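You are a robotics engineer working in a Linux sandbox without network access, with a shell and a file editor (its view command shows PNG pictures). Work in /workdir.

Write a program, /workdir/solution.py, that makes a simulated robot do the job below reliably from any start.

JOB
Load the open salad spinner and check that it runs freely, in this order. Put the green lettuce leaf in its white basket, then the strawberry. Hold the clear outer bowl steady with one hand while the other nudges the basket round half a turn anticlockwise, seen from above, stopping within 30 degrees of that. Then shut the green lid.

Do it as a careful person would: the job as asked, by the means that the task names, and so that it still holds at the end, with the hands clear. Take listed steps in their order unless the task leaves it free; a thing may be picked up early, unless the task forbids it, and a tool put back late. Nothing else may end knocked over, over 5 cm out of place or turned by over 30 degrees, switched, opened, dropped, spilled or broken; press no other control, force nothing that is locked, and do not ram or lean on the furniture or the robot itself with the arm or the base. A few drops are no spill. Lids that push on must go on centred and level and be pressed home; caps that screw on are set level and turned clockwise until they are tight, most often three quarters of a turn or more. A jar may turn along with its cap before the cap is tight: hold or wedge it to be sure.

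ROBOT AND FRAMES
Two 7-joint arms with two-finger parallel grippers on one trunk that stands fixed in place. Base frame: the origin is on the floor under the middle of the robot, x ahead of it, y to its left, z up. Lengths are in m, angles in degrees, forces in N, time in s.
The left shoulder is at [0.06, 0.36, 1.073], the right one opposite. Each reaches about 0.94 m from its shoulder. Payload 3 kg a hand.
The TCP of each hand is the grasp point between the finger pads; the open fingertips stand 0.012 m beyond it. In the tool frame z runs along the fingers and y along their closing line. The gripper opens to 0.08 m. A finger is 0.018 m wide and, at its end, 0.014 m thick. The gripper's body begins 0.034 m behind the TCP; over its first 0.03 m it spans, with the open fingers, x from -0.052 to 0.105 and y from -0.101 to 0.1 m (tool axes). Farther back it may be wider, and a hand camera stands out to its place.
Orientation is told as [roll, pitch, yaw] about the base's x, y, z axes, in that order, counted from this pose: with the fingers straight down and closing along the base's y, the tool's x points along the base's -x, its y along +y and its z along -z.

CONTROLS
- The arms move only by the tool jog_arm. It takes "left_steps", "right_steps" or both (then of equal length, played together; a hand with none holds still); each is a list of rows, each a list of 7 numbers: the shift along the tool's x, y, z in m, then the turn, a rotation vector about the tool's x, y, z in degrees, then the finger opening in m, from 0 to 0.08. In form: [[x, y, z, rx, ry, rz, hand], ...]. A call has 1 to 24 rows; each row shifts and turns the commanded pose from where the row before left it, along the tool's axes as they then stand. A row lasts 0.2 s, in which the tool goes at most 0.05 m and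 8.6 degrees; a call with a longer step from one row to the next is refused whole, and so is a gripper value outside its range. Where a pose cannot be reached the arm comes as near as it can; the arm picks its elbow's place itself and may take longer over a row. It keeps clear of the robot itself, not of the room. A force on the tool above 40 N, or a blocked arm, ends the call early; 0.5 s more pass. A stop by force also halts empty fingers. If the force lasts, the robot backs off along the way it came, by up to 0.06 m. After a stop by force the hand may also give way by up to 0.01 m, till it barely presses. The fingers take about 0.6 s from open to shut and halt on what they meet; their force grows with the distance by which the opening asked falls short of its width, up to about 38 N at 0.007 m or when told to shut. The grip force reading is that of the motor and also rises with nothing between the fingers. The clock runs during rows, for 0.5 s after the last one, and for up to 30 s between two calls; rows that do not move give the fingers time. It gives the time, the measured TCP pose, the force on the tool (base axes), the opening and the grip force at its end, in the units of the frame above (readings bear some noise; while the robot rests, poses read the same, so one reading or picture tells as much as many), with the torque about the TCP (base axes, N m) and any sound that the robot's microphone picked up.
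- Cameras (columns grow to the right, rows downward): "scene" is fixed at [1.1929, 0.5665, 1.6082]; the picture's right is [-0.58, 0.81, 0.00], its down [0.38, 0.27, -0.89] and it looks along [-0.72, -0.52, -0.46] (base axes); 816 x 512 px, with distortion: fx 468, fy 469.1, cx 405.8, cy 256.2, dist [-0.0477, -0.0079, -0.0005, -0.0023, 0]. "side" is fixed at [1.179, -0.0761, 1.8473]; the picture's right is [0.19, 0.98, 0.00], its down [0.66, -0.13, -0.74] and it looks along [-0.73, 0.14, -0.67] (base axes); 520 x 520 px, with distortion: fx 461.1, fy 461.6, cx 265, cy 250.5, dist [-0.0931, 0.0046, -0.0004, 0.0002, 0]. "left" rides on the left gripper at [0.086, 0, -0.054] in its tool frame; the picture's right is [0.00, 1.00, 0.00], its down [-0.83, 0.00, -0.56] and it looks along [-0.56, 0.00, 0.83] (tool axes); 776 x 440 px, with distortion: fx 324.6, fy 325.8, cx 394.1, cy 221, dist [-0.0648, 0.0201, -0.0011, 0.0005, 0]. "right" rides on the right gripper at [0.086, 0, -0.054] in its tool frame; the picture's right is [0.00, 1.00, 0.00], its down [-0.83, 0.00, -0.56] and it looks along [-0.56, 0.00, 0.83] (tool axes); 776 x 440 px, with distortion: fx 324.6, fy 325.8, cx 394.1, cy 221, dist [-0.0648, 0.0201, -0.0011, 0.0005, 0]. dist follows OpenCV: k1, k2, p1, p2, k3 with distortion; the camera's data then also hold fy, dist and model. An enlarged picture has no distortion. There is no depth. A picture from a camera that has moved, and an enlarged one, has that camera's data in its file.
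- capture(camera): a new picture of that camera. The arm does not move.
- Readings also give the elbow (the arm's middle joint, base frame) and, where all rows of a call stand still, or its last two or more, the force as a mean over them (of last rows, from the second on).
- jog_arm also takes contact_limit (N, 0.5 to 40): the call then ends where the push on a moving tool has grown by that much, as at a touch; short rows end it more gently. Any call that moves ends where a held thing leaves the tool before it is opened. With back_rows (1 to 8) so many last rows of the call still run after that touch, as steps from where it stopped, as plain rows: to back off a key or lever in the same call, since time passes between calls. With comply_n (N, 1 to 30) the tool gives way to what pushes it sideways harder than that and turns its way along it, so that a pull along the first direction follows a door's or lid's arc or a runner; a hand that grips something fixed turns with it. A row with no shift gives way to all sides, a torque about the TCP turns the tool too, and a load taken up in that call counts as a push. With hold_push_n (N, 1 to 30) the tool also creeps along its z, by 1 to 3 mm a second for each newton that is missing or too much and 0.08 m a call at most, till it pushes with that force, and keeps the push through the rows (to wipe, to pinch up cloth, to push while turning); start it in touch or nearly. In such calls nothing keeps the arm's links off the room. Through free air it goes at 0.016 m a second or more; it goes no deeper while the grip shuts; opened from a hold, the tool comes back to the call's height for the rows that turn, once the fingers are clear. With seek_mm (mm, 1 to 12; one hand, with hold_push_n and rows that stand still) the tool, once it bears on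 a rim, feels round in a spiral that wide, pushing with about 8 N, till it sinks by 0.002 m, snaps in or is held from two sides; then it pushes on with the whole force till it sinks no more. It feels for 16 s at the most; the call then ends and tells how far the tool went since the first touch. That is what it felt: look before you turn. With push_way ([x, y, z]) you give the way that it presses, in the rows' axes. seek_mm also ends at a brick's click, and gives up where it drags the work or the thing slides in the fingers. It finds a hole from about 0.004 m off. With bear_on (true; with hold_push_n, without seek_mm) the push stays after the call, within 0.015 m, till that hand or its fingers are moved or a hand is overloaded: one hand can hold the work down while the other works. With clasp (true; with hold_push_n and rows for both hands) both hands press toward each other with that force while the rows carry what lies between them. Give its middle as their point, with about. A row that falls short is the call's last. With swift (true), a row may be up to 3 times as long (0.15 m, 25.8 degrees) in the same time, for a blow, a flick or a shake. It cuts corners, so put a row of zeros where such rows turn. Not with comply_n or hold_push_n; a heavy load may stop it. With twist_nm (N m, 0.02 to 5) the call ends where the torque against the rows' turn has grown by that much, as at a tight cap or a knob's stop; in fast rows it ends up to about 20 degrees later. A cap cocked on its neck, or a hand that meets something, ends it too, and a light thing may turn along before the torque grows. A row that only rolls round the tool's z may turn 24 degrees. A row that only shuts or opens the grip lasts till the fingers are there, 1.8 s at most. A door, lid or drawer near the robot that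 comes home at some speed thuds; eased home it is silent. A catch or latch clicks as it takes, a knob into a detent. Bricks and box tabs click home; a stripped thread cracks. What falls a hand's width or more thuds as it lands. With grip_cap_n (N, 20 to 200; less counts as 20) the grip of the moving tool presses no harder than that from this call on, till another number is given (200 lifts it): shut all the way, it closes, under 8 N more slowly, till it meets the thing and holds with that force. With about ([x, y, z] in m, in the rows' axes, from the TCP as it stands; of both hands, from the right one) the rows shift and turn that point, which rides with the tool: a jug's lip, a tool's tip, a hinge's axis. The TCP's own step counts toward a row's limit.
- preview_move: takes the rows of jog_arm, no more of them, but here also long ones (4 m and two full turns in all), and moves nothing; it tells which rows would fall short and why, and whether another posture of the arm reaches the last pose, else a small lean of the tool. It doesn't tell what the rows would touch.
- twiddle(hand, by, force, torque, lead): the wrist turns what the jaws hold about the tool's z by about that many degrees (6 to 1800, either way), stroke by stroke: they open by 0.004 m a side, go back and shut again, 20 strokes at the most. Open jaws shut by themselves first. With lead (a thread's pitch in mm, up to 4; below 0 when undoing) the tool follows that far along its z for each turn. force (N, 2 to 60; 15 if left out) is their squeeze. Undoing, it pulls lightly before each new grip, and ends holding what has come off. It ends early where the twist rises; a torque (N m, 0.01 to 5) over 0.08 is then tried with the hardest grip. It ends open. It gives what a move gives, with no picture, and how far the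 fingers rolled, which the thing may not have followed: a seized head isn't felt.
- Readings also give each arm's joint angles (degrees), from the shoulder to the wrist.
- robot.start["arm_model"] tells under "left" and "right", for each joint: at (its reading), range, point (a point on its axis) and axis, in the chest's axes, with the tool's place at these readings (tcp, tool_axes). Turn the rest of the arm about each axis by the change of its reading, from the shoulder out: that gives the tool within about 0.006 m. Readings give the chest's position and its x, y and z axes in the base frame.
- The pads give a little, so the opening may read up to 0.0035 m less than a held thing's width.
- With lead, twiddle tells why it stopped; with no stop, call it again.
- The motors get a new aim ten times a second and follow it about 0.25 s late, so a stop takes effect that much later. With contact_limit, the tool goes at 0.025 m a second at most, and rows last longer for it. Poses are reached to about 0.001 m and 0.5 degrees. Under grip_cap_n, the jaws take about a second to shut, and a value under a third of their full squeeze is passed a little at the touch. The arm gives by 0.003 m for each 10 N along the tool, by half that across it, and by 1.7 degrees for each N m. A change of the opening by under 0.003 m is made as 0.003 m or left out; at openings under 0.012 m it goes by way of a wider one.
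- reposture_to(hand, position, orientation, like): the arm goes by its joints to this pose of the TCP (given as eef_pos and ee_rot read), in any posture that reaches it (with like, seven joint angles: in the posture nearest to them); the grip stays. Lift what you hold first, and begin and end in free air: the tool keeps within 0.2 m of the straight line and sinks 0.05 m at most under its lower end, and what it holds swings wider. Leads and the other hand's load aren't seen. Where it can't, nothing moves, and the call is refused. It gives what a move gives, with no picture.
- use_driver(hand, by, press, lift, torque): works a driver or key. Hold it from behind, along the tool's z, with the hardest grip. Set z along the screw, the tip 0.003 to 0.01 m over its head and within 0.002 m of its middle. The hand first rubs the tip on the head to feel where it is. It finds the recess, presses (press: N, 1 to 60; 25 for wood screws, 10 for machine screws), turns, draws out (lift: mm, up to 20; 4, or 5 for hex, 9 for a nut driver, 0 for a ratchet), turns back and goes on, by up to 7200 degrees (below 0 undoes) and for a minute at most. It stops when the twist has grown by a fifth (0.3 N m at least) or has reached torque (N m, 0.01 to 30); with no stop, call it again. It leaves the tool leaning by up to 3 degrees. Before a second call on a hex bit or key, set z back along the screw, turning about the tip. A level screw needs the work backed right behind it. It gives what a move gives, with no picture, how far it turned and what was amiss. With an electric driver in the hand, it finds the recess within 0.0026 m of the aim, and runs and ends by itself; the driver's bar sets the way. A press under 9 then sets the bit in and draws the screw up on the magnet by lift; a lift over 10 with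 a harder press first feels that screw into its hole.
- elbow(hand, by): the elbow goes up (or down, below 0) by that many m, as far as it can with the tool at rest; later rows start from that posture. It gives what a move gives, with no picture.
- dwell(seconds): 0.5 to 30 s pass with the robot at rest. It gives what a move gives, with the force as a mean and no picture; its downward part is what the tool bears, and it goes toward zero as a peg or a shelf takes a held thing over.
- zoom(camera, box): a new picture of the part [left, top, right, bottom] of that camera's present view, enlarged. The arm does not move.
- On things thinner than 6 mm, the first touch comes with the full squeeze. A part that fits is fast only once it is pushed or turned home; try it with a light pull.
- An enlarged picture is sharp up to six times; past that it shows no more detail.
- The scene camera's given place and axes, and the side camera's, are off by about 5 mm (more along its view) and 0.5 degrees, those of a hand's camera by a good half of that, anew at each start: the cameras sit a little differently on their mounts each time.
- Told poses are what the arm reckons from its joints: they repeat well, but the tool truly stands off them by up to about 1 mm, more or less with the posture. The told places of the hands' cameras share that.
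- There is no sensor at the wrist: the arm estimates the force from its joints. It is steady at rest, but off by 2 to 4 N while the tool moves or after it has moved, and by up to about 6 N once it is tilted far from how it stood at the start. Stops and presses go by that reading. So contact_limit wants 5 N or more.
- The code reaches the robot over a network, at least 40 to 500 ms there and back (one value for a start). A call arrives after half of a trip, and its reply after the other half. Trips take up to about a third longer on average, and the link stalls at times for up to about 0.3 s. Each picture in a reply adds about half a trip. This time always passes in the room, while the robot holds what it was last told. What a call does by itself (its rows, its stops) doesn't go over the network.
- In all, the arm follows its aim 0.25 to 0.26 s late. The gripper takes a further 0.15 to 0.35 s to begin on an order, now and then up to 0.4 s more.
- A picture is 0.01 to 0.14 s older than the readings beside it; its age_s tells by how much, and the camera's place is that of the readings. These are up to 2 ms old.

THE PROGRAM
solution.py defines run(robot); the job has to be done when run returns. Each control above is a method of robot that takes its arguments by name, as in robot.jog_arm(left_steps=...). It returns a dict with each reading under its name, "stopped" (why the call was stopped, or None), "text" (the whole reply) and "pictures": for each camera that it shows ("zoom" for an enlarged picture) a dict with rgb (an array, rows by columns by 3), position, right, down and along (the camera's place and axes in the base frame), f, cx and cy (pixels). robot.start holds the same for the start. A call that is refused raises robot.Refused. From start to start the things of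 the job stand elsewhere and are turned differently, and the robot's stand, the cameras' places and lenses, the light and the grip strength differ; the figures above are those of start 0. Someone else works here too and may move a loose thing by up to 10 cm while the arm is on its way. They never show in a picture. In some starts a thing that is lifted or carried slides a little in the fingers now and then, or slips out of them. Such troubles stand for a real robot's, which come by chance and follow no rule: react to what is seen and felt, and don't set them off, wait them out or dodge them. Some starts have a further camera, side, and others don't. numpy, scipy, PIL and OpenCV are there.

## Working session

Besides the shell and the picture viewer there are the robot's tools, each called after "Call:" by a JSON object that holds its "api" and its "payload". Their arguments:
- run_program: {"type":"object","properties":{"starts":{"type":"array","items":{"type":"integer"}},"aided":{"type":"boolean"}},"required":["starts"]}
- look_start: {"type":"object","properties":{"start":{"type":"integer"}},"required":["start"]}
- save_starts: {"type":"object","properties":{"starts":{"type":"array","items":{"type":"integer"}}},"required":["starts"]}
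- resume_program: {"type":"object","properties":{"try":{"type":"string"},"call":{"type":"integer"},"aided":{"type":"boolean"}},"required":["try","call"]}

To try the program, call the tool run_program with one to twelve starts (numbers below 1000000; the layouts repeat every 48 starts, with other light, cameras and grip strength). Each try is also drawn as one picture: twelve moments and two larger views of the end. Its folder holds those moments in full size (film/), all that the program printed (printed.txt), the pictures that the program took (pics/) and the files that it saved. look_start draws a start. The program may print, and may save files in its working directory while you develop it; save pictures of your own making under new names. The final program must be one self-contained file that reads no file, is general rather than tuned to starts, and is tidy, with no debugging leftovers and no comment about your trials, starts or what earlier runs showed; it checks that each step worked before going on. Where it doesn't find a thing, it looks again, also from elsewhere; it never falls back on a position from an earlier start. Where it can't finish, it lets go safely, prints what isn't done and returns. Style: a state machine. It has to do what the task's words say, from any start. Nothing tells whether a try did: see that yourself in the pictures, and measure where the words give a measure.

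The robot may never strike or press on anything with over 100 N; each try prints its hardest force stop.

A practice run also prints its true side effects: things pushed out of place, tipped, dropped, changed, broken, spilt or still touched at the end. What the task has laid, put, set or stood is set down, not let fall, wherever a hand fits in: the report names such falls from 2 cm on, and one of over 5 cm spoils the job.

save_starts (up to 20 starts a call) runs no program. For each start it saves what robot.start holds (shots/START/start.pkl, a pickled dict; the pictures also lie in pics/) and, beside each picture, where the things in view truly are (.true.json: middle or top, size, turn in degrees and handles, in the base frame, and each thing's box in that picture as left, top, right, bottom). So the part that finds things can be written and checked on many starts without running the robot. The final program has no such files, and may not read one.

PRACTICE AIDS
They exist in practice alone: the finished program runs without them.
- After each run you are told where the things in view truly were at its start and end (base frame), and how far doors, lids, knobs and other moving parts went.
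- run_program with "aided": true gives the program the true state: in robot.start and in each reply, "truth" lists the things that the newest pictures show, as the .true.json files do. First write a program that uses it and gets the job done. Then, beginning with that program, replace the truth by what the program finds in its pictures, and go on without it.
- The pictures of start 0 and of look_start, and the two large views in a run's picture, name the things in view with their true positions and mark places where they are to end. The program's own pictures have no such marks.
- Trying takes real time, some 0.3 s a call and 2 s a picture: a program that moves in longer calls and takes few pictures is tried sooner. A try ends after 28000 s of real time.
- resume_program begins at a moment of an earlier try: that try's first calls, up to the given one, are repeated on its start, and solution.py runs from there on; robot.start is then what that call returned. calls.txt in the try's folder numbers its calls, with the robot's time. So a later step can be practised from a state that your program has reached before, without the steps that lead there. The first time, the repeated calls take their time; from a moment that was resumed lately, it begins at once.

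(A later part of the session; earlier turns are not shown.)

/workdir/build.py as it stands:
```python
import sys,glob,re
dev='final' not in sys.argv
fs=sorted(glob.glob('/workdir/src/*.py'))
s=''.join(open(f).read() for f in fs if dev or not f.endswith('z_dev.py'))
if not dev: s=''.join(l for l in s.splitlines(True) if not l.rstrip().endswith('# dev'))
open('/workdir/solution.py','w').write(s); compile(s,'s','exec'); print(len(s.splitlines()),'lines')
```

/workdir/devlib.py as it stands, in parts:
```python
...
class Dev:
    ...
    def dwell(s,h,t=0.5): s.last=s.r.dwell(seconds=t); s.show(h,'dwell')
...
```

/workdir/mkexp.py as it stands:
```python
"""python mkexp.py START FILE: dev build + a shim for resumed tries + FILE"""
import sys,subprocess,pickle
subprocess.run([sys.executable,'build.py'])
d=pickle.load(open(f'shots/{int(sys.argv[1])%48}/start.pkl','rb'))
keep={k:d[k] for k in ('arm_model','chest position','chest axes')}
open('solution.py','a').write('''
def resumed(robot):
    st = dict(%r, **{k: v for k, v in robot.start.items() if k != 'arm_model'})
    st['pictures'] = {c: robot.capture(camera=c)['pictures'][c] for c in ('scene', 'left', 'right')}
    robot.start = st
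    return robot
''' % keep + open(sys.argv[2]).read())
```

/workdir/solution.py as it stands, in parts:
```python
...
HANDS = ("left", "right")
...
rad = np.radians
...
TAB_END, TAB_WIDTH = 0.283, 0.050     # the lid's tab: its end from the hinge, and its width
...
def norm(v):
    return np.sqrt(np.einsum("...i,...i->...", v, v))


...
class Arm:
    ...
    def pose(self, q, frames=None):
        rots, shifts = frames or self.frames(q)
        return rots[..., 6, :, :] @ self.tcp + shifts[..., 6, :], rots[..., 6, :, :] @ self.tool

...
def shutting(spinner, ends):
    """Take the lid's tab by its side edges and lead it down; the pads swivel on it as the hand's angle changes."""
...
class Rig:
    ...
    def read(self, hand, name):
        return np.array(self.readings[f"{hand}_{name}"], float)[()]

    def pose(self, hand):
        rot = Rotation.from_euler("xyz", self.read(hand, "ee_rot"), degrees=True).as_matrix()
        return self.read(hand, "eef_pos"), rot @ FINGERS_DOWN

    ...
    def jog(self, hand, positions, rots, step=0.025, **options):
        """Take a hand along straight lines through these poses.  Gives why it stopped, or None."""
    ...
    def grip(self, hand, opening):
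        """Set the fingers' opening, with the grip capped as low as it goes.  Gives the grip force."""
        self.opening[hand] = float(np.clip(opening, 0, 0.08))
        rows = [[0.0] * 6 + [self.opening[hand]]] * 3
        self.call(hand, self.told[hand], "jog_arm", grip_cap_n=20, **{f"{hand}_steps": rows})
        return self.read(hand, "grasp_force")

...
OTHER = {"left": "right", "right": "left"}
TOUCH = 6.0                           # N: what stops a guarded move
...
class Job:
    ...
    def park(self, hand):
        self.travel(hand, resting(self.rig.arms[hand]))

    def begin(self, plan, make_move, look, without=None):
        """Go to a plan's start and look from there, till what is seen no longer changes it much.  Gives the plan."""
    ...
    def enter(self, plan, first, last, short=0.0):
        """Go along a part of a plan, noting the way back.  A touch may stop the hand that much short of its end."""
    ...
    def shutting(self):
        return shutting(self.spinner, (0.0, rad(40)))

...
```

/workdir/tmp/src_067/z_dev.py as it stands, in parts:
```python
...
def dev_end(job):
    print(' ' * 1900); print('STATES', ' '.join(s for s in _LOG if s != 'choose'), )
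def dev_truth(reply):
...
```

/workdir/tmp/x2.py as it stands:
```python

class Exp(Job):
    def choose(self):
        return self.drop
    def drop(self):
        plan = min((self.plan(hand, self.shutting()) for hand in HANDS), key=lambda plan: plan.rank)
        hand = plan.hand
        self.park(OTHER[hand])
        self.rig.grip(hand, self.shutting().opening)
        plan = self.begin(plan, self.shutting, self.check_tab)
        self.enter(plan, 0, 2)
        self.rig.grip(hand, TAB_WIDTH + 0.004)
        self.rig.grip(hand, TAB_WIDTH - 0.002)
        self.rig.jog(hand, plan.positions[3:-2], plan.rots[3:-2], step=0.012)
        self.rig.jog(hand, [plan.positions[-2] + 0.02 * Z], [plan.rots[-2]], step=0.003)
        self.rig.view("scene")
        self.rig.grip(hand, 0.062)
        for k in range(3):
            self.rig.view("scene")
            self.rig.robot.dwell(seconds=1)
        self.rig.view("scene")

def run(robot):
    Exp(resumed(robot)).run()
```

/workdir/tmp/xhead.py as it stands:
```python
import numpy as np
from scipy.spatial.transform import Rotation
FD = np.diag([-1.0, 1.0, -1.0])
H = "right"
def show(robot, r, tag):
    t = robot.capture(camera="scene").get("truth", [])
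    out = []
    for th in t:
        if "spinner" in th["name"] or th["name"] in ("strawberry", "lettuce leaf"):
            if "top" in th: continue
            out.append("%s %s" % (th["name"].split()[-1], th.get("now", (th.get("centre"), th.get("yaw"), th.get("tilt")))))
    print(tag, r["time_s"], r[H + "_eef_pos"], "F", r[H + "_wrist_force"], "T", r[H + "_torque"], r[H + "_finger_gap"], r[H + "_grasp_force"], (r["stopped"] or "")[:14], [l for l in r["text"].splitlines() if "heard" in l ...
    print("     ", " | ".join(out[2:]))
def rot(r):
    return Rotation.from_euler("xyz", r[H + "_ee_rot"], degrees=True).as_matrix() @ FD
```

Call:
{"api": "resume_program", "payload": {"try": "runs/078_start1123", "call": 54, "aided": true}}

```text
start 1123: the program ran to its end; ended at 152 s after 23 calls; force stops 0; side effects: none; picture: runs/092_start1123/film.png
truly, at the start (base frame, m): lettuce leaf middle [0.727, -0.334, 0.904], turned -152.0 degrees; salad spinner basket top [0.703, -0.113, 0.916], turned 81.0 degrees; strawberry middle [0.887, 0.343, 0.914], turned -41.0 degrees; salad spinner middle [0.696, -0.112, 0.964], turned 81.0 degrees; salad spinner basket middle [0.703, -0.113, 0.947], turned to -0.0 degrees (shut 0.0, open 360.0); salad spinner lid middle [0.532, -0.085, 1.158], turned to 105.0 degrees (shut 0.0, open 105.0); salad spinner crank middle [0.497, -0.079, 1.103], turned to 0.0 degrees (shut 0.0, open 360.0)
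truly, at the end (base frame, m): lettuce leaf middle [0.666, -0.12, 0.92], turned -168.0 degrees; salad spinner basket top [0.708, -0.114, 0.916], turned 82.0 degrees; strawberry middle [0.887, 0.343, 0.914], turned -41.0 degrees; salad spinner middle [0.7, -0.112, 0.964], turned 80.0 degrees; salad spinner basket middle [0.708, -0.114, 0.947], turned to 1.9 degrees (shut 0.0, open 360.0); salad spinner lid middle [0.709, -0.114, 1.029], turned to -0.0 degrees (shut 0.0, open 105.0); salad spinner crank middle [0.667, -0.106, 1.077], turned to 0.3 degrees (shut 0.0, open 360.0); plain brew bottle middle [0.95, -0.345, 1.014], turned -90.0 degrees; crown cap middle [1.038, -0.167, 0.908], turned 90.0 degrees; crown cap middle [1.038, -0.213, 0.908], turned 90.0 degrees; soda carafe middle [1.061, -0.03, 0.995], turned -90.0 degrees; crown cap tin middle [1.061, -0.19, 0.91], turned 94.0 degrees; crown cap middle [1.084, -0.167, 0.908], turned 90.0 degrees; crown cap middle [1.084, -0.213, 0.908], turned 90.0 degrees; plain brew bottle middle [1.035, -0.345, 1.014], turned -90.0 degrees; plain brew bottle middle [0.95, -0.42, 1.014], turned -90.0 degrees
truly, parts that move: salad spinner basket turns from 0 (shut) to 360 (open) degrees: -0 at the start, -0 to -0 on the way, 0 at the end; salad spinner lid turns from 0 (shut) to 105 (open) degrees: 105 at the start, -0 to 105 on the way, -0 at the end; salad spinner crank turns from 0 (shut) to 360 (open) degrees: 0 at the start, 0 to 0.3 on the way, 0.3 at the end; food dehydrator heat dial turns from 0 (shut) to 180 (open) degrees: 0 at the start, 0 to 0 on the way, 0 at the end; cutlery top drawer slides from 0 (shut) to 380 (open) mm: 0 at the start, 0 to 0 on the way, 0 at the end; salad spinner basket turns from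 0 (shut) to 360 (open) degrees: 2.2 at the start, 2.2 to 2.2 on the way, 2.2 at the end; salad spinner basket turns from 0 (shut) to 360 (open) degrees: 1.9 at the start, 1.9 to 1.9 on the way, 1.9 at the end; salad spinner basket turns from 0 (shut) to 360 (open) degrees: 1.9 at the start, 1.9 to 1.9 on the way, 1.9 at the end
        truth leaf ([0.661, -0.118, 0.92], -169.0, 0) | strawberry ([0.887, 0.343, 0.914], -41.0, 0) | spinner ([0.696, -0.112, 0.964], 81.0, 0) | basket 0.0 | lid 105.0
STATE survey 101.9
    spinner score 1.77
    spinner [ 0.7026 -0.113 ] 171.3 ERR [-0.4  0. ] 0.7
    food strawberry [0.8908 0.3434] 0 w 2.24 eyes 2 ERR [3.8 0.4] -49
STATE drop 101.9
    plan shutting left cost 8.69 fault 0.0006 [ 0.593 -0.895  0.825 -0.105 -0.17  -0.031] [  38.  -17.   15.  118.  -49.   43. -109.]
    plan shutting right cost 2.60 fault 0.0005 [ 0.006  0.606  2.157 -0.266 -0.116 -0.074] [ 35.  12. -14.  60.  19. 121.  38.]
       114.1 right jog_ar at [ 0.7118 -0.1306  1.2107] off [0.1 0.1 0. ] F [-1.4 -1.7  0. ] gap 0.0699/0.0700 0.1 N 
       116.1 right repost at [ 0.6458 -0.0664  1.1766] off [-0.1  0.1  0.2] F [ 0.6 -0.2 -0.1] gap 0.0699/0.0700 0.0 N 
       118.0 right repost at [ 0.5845 -0.0593  1.2355] off [-0.3 -0.5  0.6] F [ 1.4 -1.4 -2.5] gap 0.0699/0.0700 0.1 N 
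       120.0 right repost at [ 0.5139 -0.0888  1.3474] off [-0.2 -0.1 -0.2] F [ 0.6  0.7 -1.2] gap 0.0699/0.0700 0.0 N 
    lid score 0.59
    spinner [ 0.7026 -0.113 ] 170.5 ERR [-0.4  0. ] -0.1
    plan shutting right cost 2.13 fault 0.0004 [ 0.006  0.606  2.157 -0.266 -0.116 -0.074] [ 35.  12. -14.  60.  19. 121.  39.]
       124.1 right jog_ar at [ 0.4962 -0.0782  1.2909] off [-0.2  0.2  0. ] F [ 2.3 -3.7 -2.2] gap 0.0699/0.0700 0.1 N 
       126.2 right jog_ar at [ 0.4963 -0.0783  1.2908] off [-0.1  0.1 -0.1] F [ 2.4 -3.5 -2.2] gap 0.0540/0.0540 0.0 N 
       128.4 right jog_ar at [ 0.4962 -0.0783  1.2908] off [-0.2  0.1 -0.1] F [ 1.7 -3.4 -1.9] gap 0.0509/0.0480 16.9 N 
       134.2 right jog_ar at [ 0.7433 -0.1202  1.2356] off [-0.6 -0.3  0.2] F [-0.7  1.2 -0.9] gap 0.0503/0.0480 20.0 N 
       138.3 right jog_ar at [ 0.8338 -0.1347  1.0853] off [-0.3  0.4 -0.7] F [-2.6  1.7 -0.2] gap 0.0500/0.0480 18.4 N 
       141.6 right jog_ar at [ 0.8401 -0.1359  1.0516] off [-0.5  0.2  0.9] F [0.8 1.3 0.3] gap 0.0500/0.0480 18.3 N 
        truth leaf ([0.666, -0.12, 0.92], -168.0, 0) | spinner ([0.7, -0.112, 0.964], 80.0, 0) | basket 1.9 | lid 4.8
       143.8 right jog_ar at [ 0.8408 -0.1354  1.0506] off [ 0.2  0.7 -0.1] F [ 1.   0.  -0.1] gap 0.0619/0.0620 0.1 N  heard: thud
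        truth lid -0.0
Not done: putting the lettuce leaf in the basket, putting the strawberry in the basket, turning the basket, shutting the lid.
STATES survey drop
```

```bash
cd /workdir; cp tmp/final_078.py solution.py
```

```text
(no output)
```

```bash
cd /workdir; python mkexp.py 1123 tmp/x2.py; sed -i "s/print(' ' \* 1900); //" solution.py
```

```text
1607 lines
```

Call:
{"api": "resume_program", "payload": {"try": "runs/078_start1123", "call": 149, "aided": true}}

```text
start 1123: the program ran to its end; ended at 365 s after 25 calls; force stops 0; side effects: none; picture: runs/093_start1123/film.png
truly, at the start (base frame, m): lettuce leaf middle [0.727, -0.334, 0.904], turned -152.0 degrees; salad spinner basket top [0.703, -0.113, 0.916], turned 81.0 degrees; strawberry middle [0.887, 0.343, 0.914], turned -41.0 degrees; salad spinner middle [0.696, -0.112, 0.964], turned 81.0 degrees; salad spinner basket middle [0.703, -0.113, 0.947], turned to -0.0 degrees (shut 0.0, open 360.0); salad spinner lid middle [0.532, -0.085, 1.158], turned to 105.0 degrees (shut 0.0, open 105.0); salad spinner crank middle [0.497, -0.079, 1.103], turned to 0.0 degrees (shut 0.0, open 360.0)
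truly, at the end (base frame, m): lettuce leaf middle [0.75, -0.102, 0.92], turned 13.0 degrees; salad spinner basket top [0.707, -0.11, 0.916], turned -97.0 degrees; strawberry middle [0.686, -0.102, 0.931], turned 160.0 degrees; salad spinner middle [0.7, -0.109, 0.964], turned 81.0 degrees; salad spinner basket middle [0.707, -0.11, 0.947], turned to 182.3 degrees (shut 0.0, open 360.0); salad spinner lid middle [0.709, -0.11, 1.029], turned to -0.0 degrees (shut 0.0, open 105.0); salad spinner crank middle [0.666, -0.103, 1.077], turned to 0.4 degrees (shut 0.0, open 360.0); crown cap middle [1.038, -0.167, 0.908], turned 90.0 degrees; plain brew bottle middle [0.95, -0.345, 1.014], turned -90.0 degrees; soda carafe middle [1.061, -0.03, 0.995], turned -90.0 degrees; crown cap middle [1.038, -0.213, 0.908], turned 90.0 degrees; crown cap tin middle [1.061, -0.19, 0.91], turned 94.0 degrees; crown cap middle [1.084, -0.167, 0.908], turned 90.0 degrees; crown cap middle [1.084, -0.213, 0.908], turned 90.0 degrees; plain brew bottle middle [1.035, -0.345, 1.014], turned -90.0 degrees; soda carafe middle [1.061, 0.08, 0.995], turned -90.0 degrees
truly, parts that move: salad spinner basket turns from 0 (shut) to 360 (open) degrees: -0 at the start, -0 to 0.1 on the way, 0.1 at the end; salad spinner lid turns from 0 (shut) to 105 (open) degrees: 105 at the start, -0 to 105 on the way, -0 at the end; salad spinner crank turns from 0 (shut) to 360 (open) degrees: 0 at the start, 0 to 0.4 on the way, 0.4 at the end; salad spinner basket turns from 0 (shut) to 360 (open) degrees: 0.1 at the start, 0.1 to 0.1 on the way, 0.1 at the end; salad spinner basket turns from 0 (shut) to 360 (open) degrees: 0.1 at the start, 0.1 to 0.3 on the way, 0.3 at the end; salad spinner basket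 turns from 0 (shut) to 360 (open) degrees: 0.4 at the start, 0.4 to 181.9 on the way, 181.8 at the end; salad spinner basket turns from 0 (shut) to 360 (open) degrees: 182 at the start, 182 to 182 on the way, 182 at the end; salad spinner basket turns from 0 (shut) to 360 (open) degrees: 182.3 at the start, 182.3 to 182.3 on the way, 182.3 at the end
E survey 304.5
    spinner score 1.78
    spinner [ 0.7057 -0.1086] 170.8 ERR [0.7 2.4] 0.2
STATE drop 304.5
    plan shutting left cost 8.73 fault 0.0006 [ 0.597 -0.891  0.15   0.077 -0.17  -0.02 ] [  43.  -18.   14.  132. -115.   53.  -53.]
    plan shutting right cost 2.67 fault 0.0006 [ 0.002  0.392  2.031 -0.269 -0.135 -0.077] [ 18.   6.  10.  68.  10. 112.  41.]
       318.3 left repost at [0.7198 0.2281 1.2657] off [ 0.7 -0.9  0. ] F [ 0.2 -0.6 -0.2] gap 0.0148/0.0148 0.1 N 
       320.4 left repost at [0.5501 0.5211 1.3833] off [-0.1 -0.5 -0.1] F [-1.7  0.5  0. ] gap 0.0148/0.0148 0.0 N 
       323.1 left repost at [0.2394 0.6137 1.4675] off [ 1.7 -0.1  0.2] F [ 0.  -1.1 -0.7] gap 0.0148/0.0148 0.1 N 
       325.2 right jog_ar at [ 0.2377 -0.6138  1.4673] off [0. 0. 0.] F [-0.3 -0.8  0.6] gap 0.0699/0.0700 0.0 N 
       328.1 right repost at [ 0.4779 -0.4372  1.4206] off [-0.4 -1.4 -0.1] F [-0.2  0.2  0.1] gap 0.0699/0.0700 0.1 N 
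       330.2 right repost at [ 0.5094 -0.0809  1.3495] off [-0.8  0.8 -0. ] F [-0.1  0.4  0. ] gap 0.0699/0.0700 0.0 N 
    lid score 0.69
    spinner [ 0.7057 -0.1086] 170.9 ERR [0.7 2.4] 0.3
    plan shutting right cost 2.31 fault 0.0006 [ 0.002  0.392  2.031 -0.269 -0.135 -0.077] [ 18.   6.  10.  68.  10. 112.  41.]
       335.1 right jog_ar at [ 0.4993 -0.0762  1.2904] off [ 0.1 -0.6 -0.4] F [ 0.1 -0.7  0.1] gap 0.0699/0.0700 0.2 N 
       337.6 right jog_ar at [ 0.499  -0.0759  1.2905] off [-0.2 -0.3 -0.3] F [-0.2 -0.4  1.3] gap 0.0541/0.0540 0.4 N 
       339.4 right jog_ar at [ 0.4994 -0.0759  1.2905] off [ 0.2 -0.3 -0.3] F [-0.9  1.   0.4] gap 0.0511/0.0480 20.6 N 
       345.9 right jog_ar at [ 0.7471 -0.1151  1.2347] off [-0.4  0.2 -0.3] F [ 0.3 -0.7  0.2] gap 0.0507/0.0480 19.8 N 
       350.0 right jog_ar at [ 0.8378 -0.1298  1.085 ] off [ 0.2 -0.1 -0. ] F [3.8 1.  0.2] gap 0.0500/0.0480 16.8 N 
       353.5 right jog_ar at [ 0.8432 -0.1305  1.0499] off [-0.7  0.2  0.3] F [5.2 1.6 0.3] gap 0.0500/0.0480 20.7 N 
        truth leaf ([0.75, -0.102, 0.921], 14.0, 0) | strawberry ([0.686, -0.102, 0.931], 160.0, 102) | spinner ([0.7, -0.109, 0.964], 81.0, 0) | basket 182.3 | lid 5.1
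       356.5 right jog_ar at [ 0.8442 -0.131   1.0494] off [ 0.3 -0.3 -0.2] F [ 2.2  0.4 -0.5] gap 0.0619/0.0620 0.0 N  heard: thud
        truth leaf ([0.75, -0.102, 0.92], 13.0, 0) | lid -0.0
Not done: putting the lettuce leaf in the basket, putting the strawberry in the basket, turning the basket, shutting the lid.
STATES survey drop
```

```bash
cd /workdir; python - <<'EOF'
head=open('tmp/xhead.py').read()
open('solution.py','w').write(head+'''
def run(robot):
    r = robot.start
    R = rot(r)
    axis = np.array([np.cos(np.radians(-9)), np.sin(np.radians(-9)), 0])
    r = robot.jog_arm(right_steps=[[0, 0, 0] + (-2.0 * axis @ R).round(2).tolist() + [0.048]] * 2)
    show(robot, r, "unroll")
    R = rot(r)
    r = robot.jog_arm(right_steps=[(np.array([0.0001, 0, -0.0025]) @ R).round(4).tolist() + [0, 0, 0, 0.048]] * 10)
    show(robot, r, "down")
    r = robot.dwell(seconds=8)
    show(robot, r, "dwell")
    for g in (0.051, 0.062):
        r = robot.jog_arm(right_steps=[[0] * 6 + [g]] * 3)
        show(robot, r, "open")
        r = robot.dwell(seconds=1)
        show(robot, r, "dwell")
''')
EOF
```

```text
(no output)
```

Call:
{"api": "resume_program", "payload": {"try": "runs/078_start1123", "call": 162, "aided": true}}

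```text
start 1123: the program ran to its end; ended at 371 s after 14 calls; force stops 0; side effects: none; picture: runs/094_start1123/film.png
truly, at the start (base frame, m): lettuce leaf middle [0.727, -0.334, 0.904], turned -152.0 degrees; salad spinner basket top [0.703, -0.113, 0.916], turned 81.0 degrees; strawberry middle [0.887, 0.343, 0.914], turned -41.0 degrees; salad spinner middle [0.696, -0.112, 0.964], turned 81.0 degrees; salad spinner basket middle [0.703, -0.113, 0.947], turned to -0.0 degrees (shut 0.0, open 360.0); salad spinner lid middle [0.532, -0.085, 1.158], turned to 105.0 degrees (shut 0.0, open 105.0); salad spinner crank middle [0.497, -0.079, 1.103], turned to 0.0 degrees (shut 0.0, open 360.0)
truly, at the end (base frame, m): lettuce leaf middle [0.745, -0.104, 0.92], turned 13.0 degrees; salad spinner basket top [0.703, -0.111, 0.916], turned -97.0 degrees; strawberry middle [0.681, -0.104, 0.931], turned 160.0 degrees; salad spinner middle [0.696, -0.11, 0.964], turned 82.0 degrees; salad spinner basket middle [0.703, -0.111, 0.947], turned to 181.3 degrees (shut 0.0, open 360.0); salad spinner lid middle [0.705, -0.112, 1.029], turned to -0.0 degrees (shut 0.0, open 105.0); salad spinner crank middle [0.662, -0.105, 1.077], turned to 0.4 degrees (shut 0.0, open 360.0); crown cap middle [1.038, -0.167, 0.908], turned 90.0 degrees; plain brew bottle middle [0.95, -0.345, 1.014], turned -90.0 degrees; crown cap middle [1.038, -0.213, 0.908], turned 90.0 degrees; soda carafe middle [1.061, -0.03, 0.995], turned -90.0 degrees; crown cap tin middle [1.061, -0.19, 0.91], turned 94.0 degrees; crown cap middle [1.084, -0.167, 0.908], turned 90.0 degrees; crown cap middle [1.084, -0.213, 0.908], turned 90.0 degrees; plain brew bottle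 middle [1.035, -0.345, 1.014], turned -90.0 degrees; soda carafe middle [1.061, 0.08, 0.995], turned -90.0 degrees
truly, parts that move: salad spinner basket turns from 0 (shut) to 360 (open) degrees: -0 at the start, -0 to -0 on the way, -0 at the end; salad spinner lid turns from 0 (shut) to 105 (open) degrees: 105 at the start, -0 to 105 on the way, -0 at the end; salad spinner crank turns from 0 (shut) to 360 (open) degrees: 0 at the start, 0 to 0.5 on the way, 0.4 at the end; salad spinner basket turns from 0 (shut) to 360 (open) degrees: 181.7 at the start, 181.7 to 181.7 on the way, 181.7 at the end; food dehydrator heat dial turns from 0 (shut) to 180 (open) degrees: 0 at the start, 0 to 0 on the way, 0 at the end; salad spinner basket turns from 0 (shut) to 360 (open) degrees: 181.6 at the start, 181.6 to 181.6 on the way, 181.6 at the end; salad spinner basket turns from 0 (shut) to 360 (open) degrees: 181.3 at the start, 181.3 to 181.3 on the way, 181.3 at the end; salad spinner basket turns from 0 (shut) to 360 (open) degrees: 181.3 at the start, 181.3 to 181.3 on the way, 181.3 at the end
unroll 347.5 [0.8419, -0.1296, 1.0556] F [4.5, -1.3, 0.3] T [0.25, 0.17, 0.06] 0.05 19.8  []
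      spinner ([0.698, -0.11, 0.964], 82.0, 0) | basket 181.3 | lid 6.4 | crank 0.4
down 351.0 [0.8418, -0.1308, 1.0301] F [6.4, -0.6, -0.2] T [0.16, 0.29, 0.06] 0.05 19.6  []
      spinner ([0.696, -0.11, 0.964], 82.0, 0) | basket 181.3 | lid 1.1 | crank 0.4
dwell 360.4 [0.8416, -0.1306, 1.0302] F [3.2, 0.4, -1.4] T [0.14, 0.14, 0.13] 0.0498 20.2  []
      spinner ([0.696, -0.11, 0.964], 82.0, 0) | basket 181.3 | lid 1.1 | crank 0.4
open 363.2 [0.8414, -0.1304, 1.0306] F [1.6, -1.4, 0.9] T [0.13, 0.21, 0.2] 0.0505 0.5  ['heard: thud']
      spinner ([0.696, -0.11, 0.964], 82.0, 0) | basket 181.3 | lid -0.0 | crank 0.4
dwell 365.7 [0.8414, -0.1304, 1.0306] F [1.6, -1.5, 1.0] T [0.13, 0.2, 0.19] 0.0505 0.1  []
      spinner ([0.696, -0.11, 0.964], 82.0, 0) | basket 181.3 | lid -0.0 | crank 0.4
open 367.9 [0.8414, -0.1303, 1.0304] F [1.7, -1.3, 1.0] T [0.12, 0.22, 0.19] 0.0616 0.1  []
      spinner ([0.696, -0.11, 0.964], 82.0, 0) | basket 181.3 | lid -0.0 | crank 0.4
dwell 370.4 [0.8414, -0.1303, 1.0304] F [1.6, -1.3, 1.0] T [0.12, 0.21, 0.19] 0.0616 0.1  []
      spinner ([0.696, -0.11, 0.964], 82.0, 0) | basket 181.3 | lid -0.0 | crank 0.4
```

```bash
cd /workdir; cp tmp/final_078.py solution.py
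```

```text
(no output)
```

```bash
cd /workdir; cat > tmp/mk.py <<'EOF'
import sys
unroll, down, wait = (float(a) for a in sys.argv[1:4])
head=open('tmp/xhead.py').read()
open('solution.py','w').write(head+'''
def run(robot):
    r = robot.start
    R = rot(r)
    if %r:
        axis = np.array([np.cos(np.radians(-9)), np.sin(np.radians(-9)), 0])
        r = robot.jog_arm(right_steps=[[0, 0, 0] + (-2.0 * axis @ R).round(2).tolist() + [0.048]] * 2)
        R = rot(r)
    if %r:
        n = int(%r / 0.003)
        r = robot.jog_arm(right_steps=[(np.array([0, 0, -0.003]) @ R).round(4).tolist() + [0, 0, 0, 0.048]] * n)
    if %r:
        r = robot.dwell(seconds=%r)
    show(robot, r, "before")
    r = robot.jog_arm(right_steps=[[0] * 6 + [0.062]] * 3)
    show(robot, r, "open")
    r = robot.dwell(seconds=1)
    show(robot, r, "dwell")
''' % (unroll, down, down+1e-6, wait, wait))
EOF
python tmp/mk.py 1 0.030 0
```

```text
(no output)
```

Call:
{"api": "resume_program", "payload": {"try": "runs/078_start1123", "call": 162, "aided": true}}

```text
start 1123: the program ran to its end; ended at 356 s after 7 calls; force stops 0; side effects: none; picture: runs/095_start1123/film.png
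truly, at the start (base frame, m): lettuce leaf middle [0.727, -0.334, 0.904], turned -152.0 degrees; salad spinner basket top [0.703, -0.113, 0.916], turned 81.0 degrees; strawberry middle [0.887, 0.343, 0.914], turned -41.0 degrees; salad spinner middle [0.696, -0.112, 0.964], turned 81.0 degrees; salad spinner basket middle [0.703, -0.113, 0.947], turned to -0.0 degrees (shut 0.0, open 360.0); salad spinner lid middle [0.532, -0.085, 1.158], turned to 105.0 degrees (shut 0.0, open 105.0); salad spinner crank middle [0.497, -0.079, 1.103], turned to 0.0 degrees (shut 0.0, open 360.0)
truly, at the end (base frame, m): lettuce leaf middle [0.744, -0.104, 0.92], turned 14.0 degrees; salad spinner basket top [0.702, -0.111, 0.916], turned -97.0 degrees; strawberry middle [0.68, -0.104, 0.931], turned 160.0 degrees; salad spinner middle [0.694, -0.11, 0.964], turned 82.0 degrees; salad spinner basket middle [0.702, -0.111, 0.947], turned to 181.3 degrees (shut 0.0, open 360.0); salad spinner lid middle [0.703, -0.111, 1.029], turned to -0.0 degrees (shut 0.0, open 105.0); salad spinner crank middle [0.66, -0.105, 1.077], turned to 0.4 degrees (shut 0.0, open 360.0); crown cap middle [1.038, -0.167, 0.908], turned 90.0 degrees; plain brew bottle middle [0.95, -0.345, 1.014], turned -90.0 degrees; crown cap middle [1.038, -0.213, 0.908], turned 90.0 degrees; soda carafe middle [1.061, -0.03, 0.995], turned -90.0 degrees; crown cap tin middle [1.061, -0.19, 0.91], turned 94.0 degrees; crown cap middle [1.084, -0.167, 0.908], turned 90.0 degrees; crown cap middle [1.084, -0.213, 0.908], turned 90.0 degrees; plain brew bottle middle [1.035, -0.345, 1.014], turned -90.0 degrees; soda carafe middle [1.061, 0.08, 0.995], turned -90.0 degrees
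truly, parts that move: salad spinner basket turns from 0 (shut) to 360 (open) degrees: -0 at the start, -0 to -0 on the way, -0 at the end; salad spinner lid turns from 0 (shut) to 105 (open) degrees: 105 at the start, 0 to 105 on the way, -0 at the end; salad spinner crank turns from 0 (shut) to 360 (open) degrees: 0 at the start, 0 to 0.5 on the way, 0.4 at the end; salad spinner basket turns from 0 (shut) to 360 (open) degrees: 181.7 at the start, 181.7 to 181.7 on the way, 181.7 at the end; food dehydrator heat dial turns from 0 (shut) to 180 (open) degrees: 0 at the start, 0 to 0 on the way, 0 at the end; salad spinner basket turns from 0 (shut) to 360 (open) degrees: 181.6 at the start, 181.6 to 181.6 on the way, 181.6 at the end; salad spinner basket turns from 0 (shut) to 360 (open) degrees: 181.3 at the start, 181.3 to 181.3 on the way, 181.3 at the end; salad spinner basket turns from 0 (shut) to 360 (open) degrees: 181.3 at the start, 181.3 to 181.3 on the way, 181.3 at the end
before 350.4 [0.8399, -0.1302, 1.0251] F [4.7, -1.2, 0.2] T [0.13, 0.3, 0.16] 0.05 19.6  []
      spinner ([0.694, -0.11, 0.964], 82.0, 0) | basket 181.3 | lid 0.0 | crank 0.4
open 352.7 [0.8401, -0.1306, 1.025] F [1.9, -0.2, 1.1] T [-0.02, 0.09, 0.41] 0.0617 0.1  []
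      spinner ([0.694, -0.11, 0.964], 82.0, 0) | basket 181.3 | lid -0.0 | crank 0.4
dwell 355.1 [0.8401, -0.1306, 1.025] F [1.9, -0.2, 1.0] T [-0.01, 0.11, 0.4] 0.0617 0.0  []
      spinner ([0.694, -0.11, 0.964], 82.0, 0) | basket 181.3 | lid -0.0 | crank 0.4
```

```bash
cd /workdir; python tmp/mk.py 0 0.030 8
```

```text
(no output)
```

Call:
{"api": "resume_program", "payload": {"try": "runs/078_start1123", "call": 162, "aided": true}}

```text
start 1123: the program ran to its end; ended at 364 s after 7 calls; force stops 0; side effects: none; picture: runs/096_start1123/film.png
truly, at the start (base frame, m): lettuce leaf middle [0.727, -0.334, 0.904], turned -152.0 degrees; salad spinner basket top [0.703, -0.113, 0.916], turned 81.0 degrees; strawberry middle [0.887, 0.343, 0.914], turned -41.0 degrees; salad spinner middle [0.696, -0.112, 0.964], turned 81.0 degrees; salad spinner basket middle [0.703, -0.113, 0.947], turned to -0.0 degrees (shut 0.0, open 360.0); salad spinner lid middle [0.532, -0.085, 1.158], turned to 105.0 degrees (shut 0.0, open 105.0); salad spinner crank middle [0.497, -0.079, 1.103], turned to 0.0 degrees (shut 0.0, open 360.0)
truly, at the end (base frame, m): lettuce leaf middle [0.743, -0.104, 0.92], turned 14.0 degrees; salad spinner basket top [0.701, -0.111, 0.916], turned -96.0 degrees; strawberry middle [0.679, -0.104, 0.931], turned 160.0 degrees; salad spinner middle [0.693, -0.11, 0.964], turned 82.0 degrees; salad spinner basket middle [0.701, -0.111, 0.947], turned to 181.3 degrees (shut 0.0, open 360.0); salad spinner lid middle [0.703, -0.111, 1.029], turned to -0.0 degrees (shut 0.0, open 105.0); salad spinner crank middle [0.66, -0.105, 1.077], turned to 0.4 degrees (shut 0.0, open 360.0); crown cap middle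 [1.038, -0.167, 0.908], turned 90.0 degrees; crown cap middle [1.038, -0.213, 0.908], turned 90.0 degrees; plain brew bottle middle [0.95, -0.345, 1.014], turned -90.0 degrees; soda carafe middle [1.061, -0.03, 0.995], turned -90.0 degrees; crown cap tin middle [1.061, -0.19, 0.91], turned 94.0 degrees; crown cap middle [1.084, -0.167, 0.908], turned 90.0 degrees; crown cap middle [1.084, -0.213, 0.908], turned 90.0 degrees; plain brew bottle middle [1.035, -0.345, 1.014], turned -90.0 degrees; soda carafe middle [1.061, 0.08, 0.995], turned -90.0 degrees
truly, parts that move: salad spinner basket turns from 0 (shut) to 360 (open) degrees: -0 at the start, -0 to -0 on the way, -0 at the end; salad spinner lid turns from 0 (shut) to 105 (open) degrees: 105 at the start, -0 to 105 on the way, -0 at the end; salad spinner crank turns from 0 (shut) to 360 (open) degrees: 0 at the start, 0 to 0.5 on the way, 0.4 at the end; salad spinner basket turns from 0 (shut) to 360 (open) degrees: 181.7 at the start, 181.7 to 181.7 on the way, 181.7 at the end; food dehydrator heat dial turns from 0 (shut) to 180 (open) degrees: 0 at the start, 0 to 0 on the way, 0 at the end; salad spinner basket turns from 0 (shut) to 360 (open) degrees: 181.6 at the start, 181.6 to 181.6 on the way, 181.6 at the end; salad spinner basket turns from 0 (shut) to 360 (open) degrees: 181.3 at the start, 181.3 to 181.3 on the way, 181.3 at the end; salad spinner basket turns from 0 (shut) to 360 (open) degrees: 181.3 at the start, 181.3 to 181.3 on the way, 181.3 at the end
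before 358.0 [0.8394, -0.1291, 1.0248] F [2.5, 0.0, 0.0] T [-0.62, 0.32, 0.19] 0.05 20.2  []
      spinner ([0.693, -0.11, 0.964], 82.0, 0) | basket 181.3 | lid 0.0 | crank 0.4
open 360.3 [0.8402, -0.129, 1.0246] F [0.8, 0.2, -1.2] T [-0.13, 0.08, 0.08] 0.0619 0.0  []
      spinner ([0.693, -0.11, 0.964], 82.0, 0) | basket 181.3 | lid -0.0 | crank 0.4
dwell 362.8 [0.8401, -0.1289, 1.0245] F [0.8, 0.2, -1.1] T [-0.13, 0.09, 0.06] 0.0619 0.0  []
      spinner ([0.693, -0.11, 0.964], 82.0, 0) | basket 181.3 | lid -0.0 | crank 0.4
```

```bash
cd /workdir; python tmp/mk.py 0 0 0
```

```text
(no output)
```

Call:
{"api": "resume_program", "payload": {"try": "runs/078_start1141", "call": 143, "aided": true}}

```text
start 1141: the program ran to its end; ended at 290 s after 5 calls; force stops 0; side effects: none; picture: runs/097_start1141/film.png
truly, at the start (base frame, m): lettuce leaf middle [0.597, -0.357, 0.904], turned 132.0 degrees; salad spinner basket top [0.694, -0.115, 0.916], turned 179.0 degrees; strawberry middle [0.833, 0.346, 0.914], turned -141.0 degrees; salad spinner middle [0.694, -0.123, 0.964], turned 179.0 degrees; salad spinner basket middle [0.694, -0.115, 0.947], turned to -0.0 degrees (shut 0.0, open 360.0); salad spinner lid middle [0.69, -0.288, 1.158], turned to 105.0 degrees (shut 0.0, open 105.0); salad spinner crank middle [0.69, -0.324, 1.103], turned to -0.0 degrees (shut 0.0, open 360.0)
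truly, at the end (base frame, m): lettuce leaf middle [0.659, -0.11, 0.92], turned -22.0 degrees; strawberry middle [0.703, -0.101, 0.933], turned -154.0 degrees; salad spinner middle [0.696, -0.121, 0.964], turned 178.0 degrees; salad spinner basket middle [0.697, -0.114, 0.947], turned to 181.7 degrees (shut 0.0, open 360.0); salad spinner lid middle [0.697, -0.112, 1.029], turned to -0.0 degrees (shut 0.0, open 105.0); salad spinner crank middle [0.695, -0.155, 1.077], turned to 0.0 degrees (shut 0.0, open 360.0); crown cap middle [0.936, -0.017, 0.908], turned 90.0 degrees; crown cap middle [0.936, -0.063, 0.908], turned 90.0 degrees; soda carafe middle [0.959, 0.12, 0.995], turned -90.0 degrees; crown cap tin middle [0.959, -0.04, 0.91], turned 94.0 degrees; plain brew bottle middle [0.9, -0.195, 1.014], turned -90.0 degrees; crown cap middle [0.982, -0.017, 0.908], turned 90.0 degrees; crown cap middle [0.982, -0.063, 0.908], turned 90.0 degrees; soda carafe middle [0.959, 0.23, 0.995], turned -90.0 degrees; plain brew bottle middle [0.9, -0.27, 1.014], turned -90.0 degrees; plain brew bottle middle [0.985, -0.195, 1.014], turned -90.0 degrees
truly, parts that move: salad spinner basket turns from 0 (shut) to 360 (open) degrees: -0 at the start, -0 to -0 on the way, -0 at the end; salad spinner lid turns from 0 (shut) to 105 (open) degrees: 105 at the start, -0 to 105 on the way, -0 at the end; salad spinner crank turns from 0 (shut) to 360 (open) degrees: -0 at the start, -0 to -0 on the way, 0 at the end; salad spinner basket turns from 0 (shut) to 360 (open) degrees: 181.7 at the start, 181.7 to 181.7 on the way, 181.7 at the end
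before 286.0 [0.7007, 0.0241, 1.0381] F [1.8, 0.0, -1.8] T [0.01, 0.09, 0.01] 0.05 19.8 stopped in row []
      spinner ([0.696, -0.121, 0.964], 178.0, 0) | basket 181.7 | lid 1.7 | crank 0.0
open 287.9 [0.7008, 0.0242, 1.038] F [1.3, 0.9, 0.1] T [-0.07, 0.04, 0.04] 0.0619 0.0  ['heard: thud']
      spinner ([0.696, -0.121, 0.964], 178.0, 0) | basket 181.7 | lid -0.0 | crank 0.0
dwell 289.7 [0.7008, 0.0242, 1.0381] F [1.3, 0.8, 0.1] T [-0.05, 0.05, 0.04] 0.0619 0.2  []
      spinner ([0.696, -0.121, 0.964], 178.0, 0) | basket 181.7 | lid -0.0 | crank 0.0
```

```bash
cd /workdir; python tmp/mk.py 0 0.012 0
```

```text
(no output)
```

Call:
{"api": "resume_program", "payload": {"try": "runs/078_start1141", "call": 143, "aided": true}}

```text
start 1141: the program ran to its end; ended at 292 s after 6 calls; force stops 0; side effects: none; picture: runs/098_start1141/film.png
truly, at the start (base frame, m): lettuce leaf middle [0.597, -0.357, 0.904], turned 132.0 degrees; salad spinner basket top [0.694, -0.115, 0.916], turned 179.0 degrees; strawberry middle [0.833, 0.346, 0.914], turned -141.0 degrees; salad spinner middle [0.694, -0.123, 0.964], turned 179.0 degrees; salad spinner basket middle [0.694, -0.115, 0.947], turned to -0.0 degrees (shut 0.0, open 360.0); salad spinner lid middle [0.69, -0.288, 1.158], turned to 105.0 degrees (shut 0.0, open 105.0); salad spinner crank middle [0.69, -0.324, 1.103], turned to -0.0 degrees (shut 0.0, open 360.0)
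truly, at the end (base frame, m): lettuce leaf middle [0.659, -0.11, 0.92], turned -22.0 degrees; salad spinner basket top [0.697, -0.114, 0.916], turned 0.0 degrees; strawberry middle [0.703, -0.101, 0.933], turned -154.0 degrees; salad spinner middle [0.696, -0.121, 0.964], turned 178.0 degrees; salad spinner basket middle [0.697, -0.114, 0.947], turned to 181.7 degrees (shut 0.0, open 360.0); salad spinner lid middle [0.697, -0.112, 1.029], turned to -0.0 degrees (shut 0.0, open 105.0); salad spinner crank middle [0.695, -0.155, 1.077], turned to 0.0 degrees (shut 0.0, open 360.0); crown cap middle [0.936, -0.017, 0.908], turned 90.0 degrees; crown cap middle [0.936, -0.063, 0.908], turned 90.0 degrees; soda carafe middle [0.959, 0.12, 0.995], turned -90.0 degrees; crown cap tin middle [0.959, -0.04, 0.91], turned 94.0 degrees; plain brew bottle middle [0.9, -0.195, 1.014], turned -90.0 degrees; crown cap middle [0.982, -0.017, 0.908], turned 90.0 degrees; crown cap middle [0.982, -0.063, 0.908], turned 90.0 degrees; soda carafe middle [0.959, 0.23, 0.995], turned -90.0 degrees; plain brew bottle middle [0.9, -0.27, 1.014], turned -90.0 degrees
truly, parts that move: salad spinner basket turns from 0 (shut) to 360 (open) degrees: -0 at the start, -0 to -0 on the way, -0 at the end; salad spinner lid turns from 0 (shut) to 105 (open) degrees: 105 at the start, -0 to 105 on the way, -0 at the end; salad spinner crank turns from 0 (shut) to 360 (open) degrees: -0 at the start, -0 to -0 on the way, 0 at the end; salad spinner basket turns from 0 (shut) to 360 (open) degrees: 181.7 at the start, 181.7 to 181.7 on the way, 181.7 at the end; salad spinner basket turns from 0 (shut) to 360 (open) degrees: 181.7 at the start, 181.7 to 181.7 on the way, 181.7 at the end
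before 287.5 [0.7009, 0.0241, 1.0295] F [0.1, -0.3, 6.5] T [-0.16, -0.13, 0.16] 0.05 19.0  []
      spinner ([0.696, -0.121, 0.964], 178.0, 0) | basket 181.7 | lid -0.0 | crank 0.0
open 289.7 [0.7008, 0.0242, 1.0294] F [1.3, 0.2, 0.5] T [0.02, -0.03, 0.14] 0.0619 0.2  []
      spinner ([0.696, -0.121, 0.964], 178.0, 0) | basket 181.7 | lid -0.0 | crank 0.0
dwell 291.8 [0.7008, 0.0242, 1.0295] F [1.1, 0.2, 0.5] T [0.02, -0.03, 0.13] 0.0619 0.1  []
      spinner ([0.696, -0.121, 0.964], 178.0, 0) | basket 181.7 | lid -0.0 | crank 0.0
```

```bash
cd /workdir; cp tmp/final_078.py solution.py
```

```text
(no output)
```

```bash
cd /workdir; cat tmp/xhead.py > solution.py; cat >> solution.py <<'EOF'
def run(robot):
    r = robot.start
    show(robot, r, "start")
    for k in range(3):
        r = robot.dwell(seconds=0.5)
        show(robot, r, "dwell")
EOF
```

```text
(no output)
```

Call:
{"api": "resume_program", "payload": {"try": "runs/078_start1141", "call": 144, "aided": true}}

```text
start 1141: the program ran to its end; ended at 292 s after 7 calls; force stops 0; side effects: none; picture: runs/099_start1141/film.png
truly, at the start (base frame, m): lettuce leaf middle [0.597, -0.357, 0.904], turned 132.0 degrees; salad spinner basket top [0.694, -0.115, 0.916], turned 179.0 degrees; strawberry middle [0.833, 0.346, 0.914], turned -141.0 degrees; salad spinner middle [0.694, -0.123, 0.964], turned 179.0 degrees; salad spinner basket middle [0.694, -0.115, 0.947], turned to -0.0 degrees (shut 0.0, open 360.0); salad spinner lid middle [0.69, -0.288, 1.158], turned to 105.0 degrees (shut 0.0, open 105.0); salad spinner crank middle [0.69, -0.324, 1.103], turned to -0.0 degrees (shut 0.0, open 360.0)
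truly, at the end (base frame, m): lettuce leaf middle [0.759, -0.127, 0.926], turned -81.0 degrees; salad spinner middle [0.758, -0.139, 0.97], turned 175.0 degrees; salad spinner basket middle [0.758, -0.132, 0.953], turned to 159.4 degrees (shut 0.0, open 360.0); salad spinner lid middle [0.758, -0.125, 1.035], turned to 0.1 degrees (shut 0.0, open 105.0); salad spinner crank middle [0.794, -0.145, 1.085], turned to -65.8 degrees (shut 0.0, open 360.0); crown cap middle [0.936, -0.017, 0.908], turned 90.0 degrees; crown cap middle [0.936, -0.063, 0.908], turned 90.0 degrees; soda carafe middle [0.959, 0.12, 0.995], turned -90.0 degrees; crown cap tin middle [0.959, -0.04, 0.91], turned 94.0 degrees; plain brew bottle middle [0.903, -0.197, 1.014], turned -86.0 degrees; crown cap middle [0.982, -0.017, 0.908], turned 90.0 degrees; crown cap middle [0.982, -0.063, 0.908], turned 90.0 degrees; soda carafe middle [0.959, 0.23, 0.995], turned -90.0 degrees; plain brew bottle middle [0.9, -0.27, 1.014], turned -90.0 degrees; plain brew bottle middle [0.985, -0.195, 1.014], turned -90.0 degrees; funnel middle [1.079, 0.06, 0.962], turned 130.0 degrees
truly, parts that move: salad spinner basket turns from 0 (shut) to 360 (open) degrees: -0 at the start, -0 to -0 on the way, -0 at the end; salad spinner lid turns from 0 (shut) to 105 (open) degrees: 105 at the start, 0 to 105 on the way, 0.1 at the end; salad spinner crank turns from 0 (shut) to 360 (open) degrees: -0 at the start, -131.3 to -0 on the way, -65.8 at the end; salad spinner basket turns from 0 (shut) to 360 (open) degrees: 181.7 at the start, 150.7 to 181.7 on the way, 159.4 at the end; salad spinner basket turns from 0 (shut) to 360 (open) degrees: 152.1 at the start, 152.1 to 152.1 on the way, 152.1 at the end
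start 287.7 [0.7005, 0.024, 1.0378] F [2.3, 0.4, 0.1] T [-0.04, 0.16, 0.03] 0.0619 0.0  ['heard: thud']
      basket 153.6 | lid 0.1 | crank -22.7
dwell 289.0 [0.7003, 0.0245, 1.0379] F [1.7, 1.9, 0.9] T [-0.16, 0.03, 0.06] 0.0619 0.0  []
      basket 150.7 | lid 0.0 | crank -68.4
dwell 290.3 [0.7006, 0.024, 1.038] F [1.8, 0.5, 0.3] T [-0.03, 0.15, 0.11] 0.0619 0.2  []
      basket 157.3 | lid 0.0 | crank -82.1
dwell 291.7 [0.7006, 0.024, 1.038] F [2.0, 0.6, 0.2] T [-0.04, 0.17, 0.12] 0.0619 0.1  []
      basket 160.4 | lid 0.0 | crank -131.3
```

```bash
cd /workdir; cp tmp/final_078.py solution.py
```

```text
(no output)
```

```bash
cd /workdir; cat > tmp/x3.py <<'EOF'

def dev_call(*a): pass
def dev_plan(*a): pass
def dev_print(*a): pass
class Exp(Job):
    def choose(self):
        return self.cycle
    def truth(self):
        th = {t['name']: t for t in self.rig.robot.capture(camera="scene").get('truth', []) if 'top' not in t}
        s, l = th['salad spinner'], th['salad spinner lid']
        h = np.array(l['pivot']); f = rad(s['yaw'] + 90)
        return np.array(s['centre']), s['yaw'], s['tilt'], l['now'], h, th.get('salad spinner crank', {}).get('now')
    def cycle(self):
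        plan = min((self.plan(hand, self.shutting()) for hand in HANDS), key=lambda plan: plan.rank)
        hand, rig = plan.hand, self.rig
        self.park(OTHER[hand])
        rig.grip(hand, self.shutting().opening)
        plan = self.begin(plan, self.shutting, self.check_tab)
        self.enter(plan, 0, 2)
        print("roll", np.degrees(plan.numbers[-1]))
        h0 = self.truth()[4]; sp = self.spinner
        for k, variant in enumerate(VARIANTS):
            P = plan.positions + (self.truth()[4] - h0) * (1, 1, 0) * (k > 0)
            R = plan.rots
            rig.jog(hand, P[[2]], R[[2]])
            rig.grip(hand, TAB_WIDTH + 0.004)
            rig.grip(hand, TAB_WIDTH - 0.002)
            rig.jog(hand, P[3:-2], R[3:-2], step=0.012)
            if variant == "drop":
                rig.jog(hand, [P[-2] + self.rng.uniform(0.006, 0.04) * Z], [R[-2]], step=0.003)
            else:
                for n in range(6):
                    before = rig.pose(hand)[0][2]
                    rig.jog(hand, [P[-2] - 0.008 * Z], [R[-2]], step=0.003, contact_limit=TOUCH)
                    if before - rig.pose(hand)[0][2] < 0.0015: break
                if variant == "wait":
                    rig.readings = rig.robot.dwell(seconds=5)
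            F, T, z = rig.read(hand, "wrist_force"), rig.read(hand, "torque"), rig.pose(hand)[0][2]
            a = self.truth()
            rig.grip(hand, 0.062)
            thud = "thud" in rig.readings["text"]
            b = self.truth()
            moved = norm(a[0] - b[0])
            print(k, variant, "z %.4f lid %.1f" % (z, a[3]), "dF", (F - rig.read(hand, "wrist_force")).round(1), "dT", (T - rig.read(hand, "torque")).round(1), "thud" * thud, "moved %.0f" % (1000 * moved))
            if moved > 0.004 or abs(a[5] - b[5]) > 3:
                print("RATTLE"); return None
            rig.jog(hand, P[[-2]], R[[-2]])
            rig.grip(hand, TAB_WIDTH + 0.004)
            rig.grip(hand, TAB_WIDTH - 0.002)
            rig.jog(hand, P[-2:1:-1], R[-2:1:-1], step=0.02)
            rig.grip(hand, 0.062)

def run(robot):
    Exp(resumed(robot)).run()
EOF
cat > tmp/mk3.sh <<'EOF'
cd /workdir; python mkexp.py $1 tmp/x3.py; sed -i "s/print(' ' \* 1900); //" solution.py; echo "VARIANTS = $2" >> solution.py
EOF
bash tmp/mk3.sh 1123 '["drop"]*12'
```

```text
1607 lines
```

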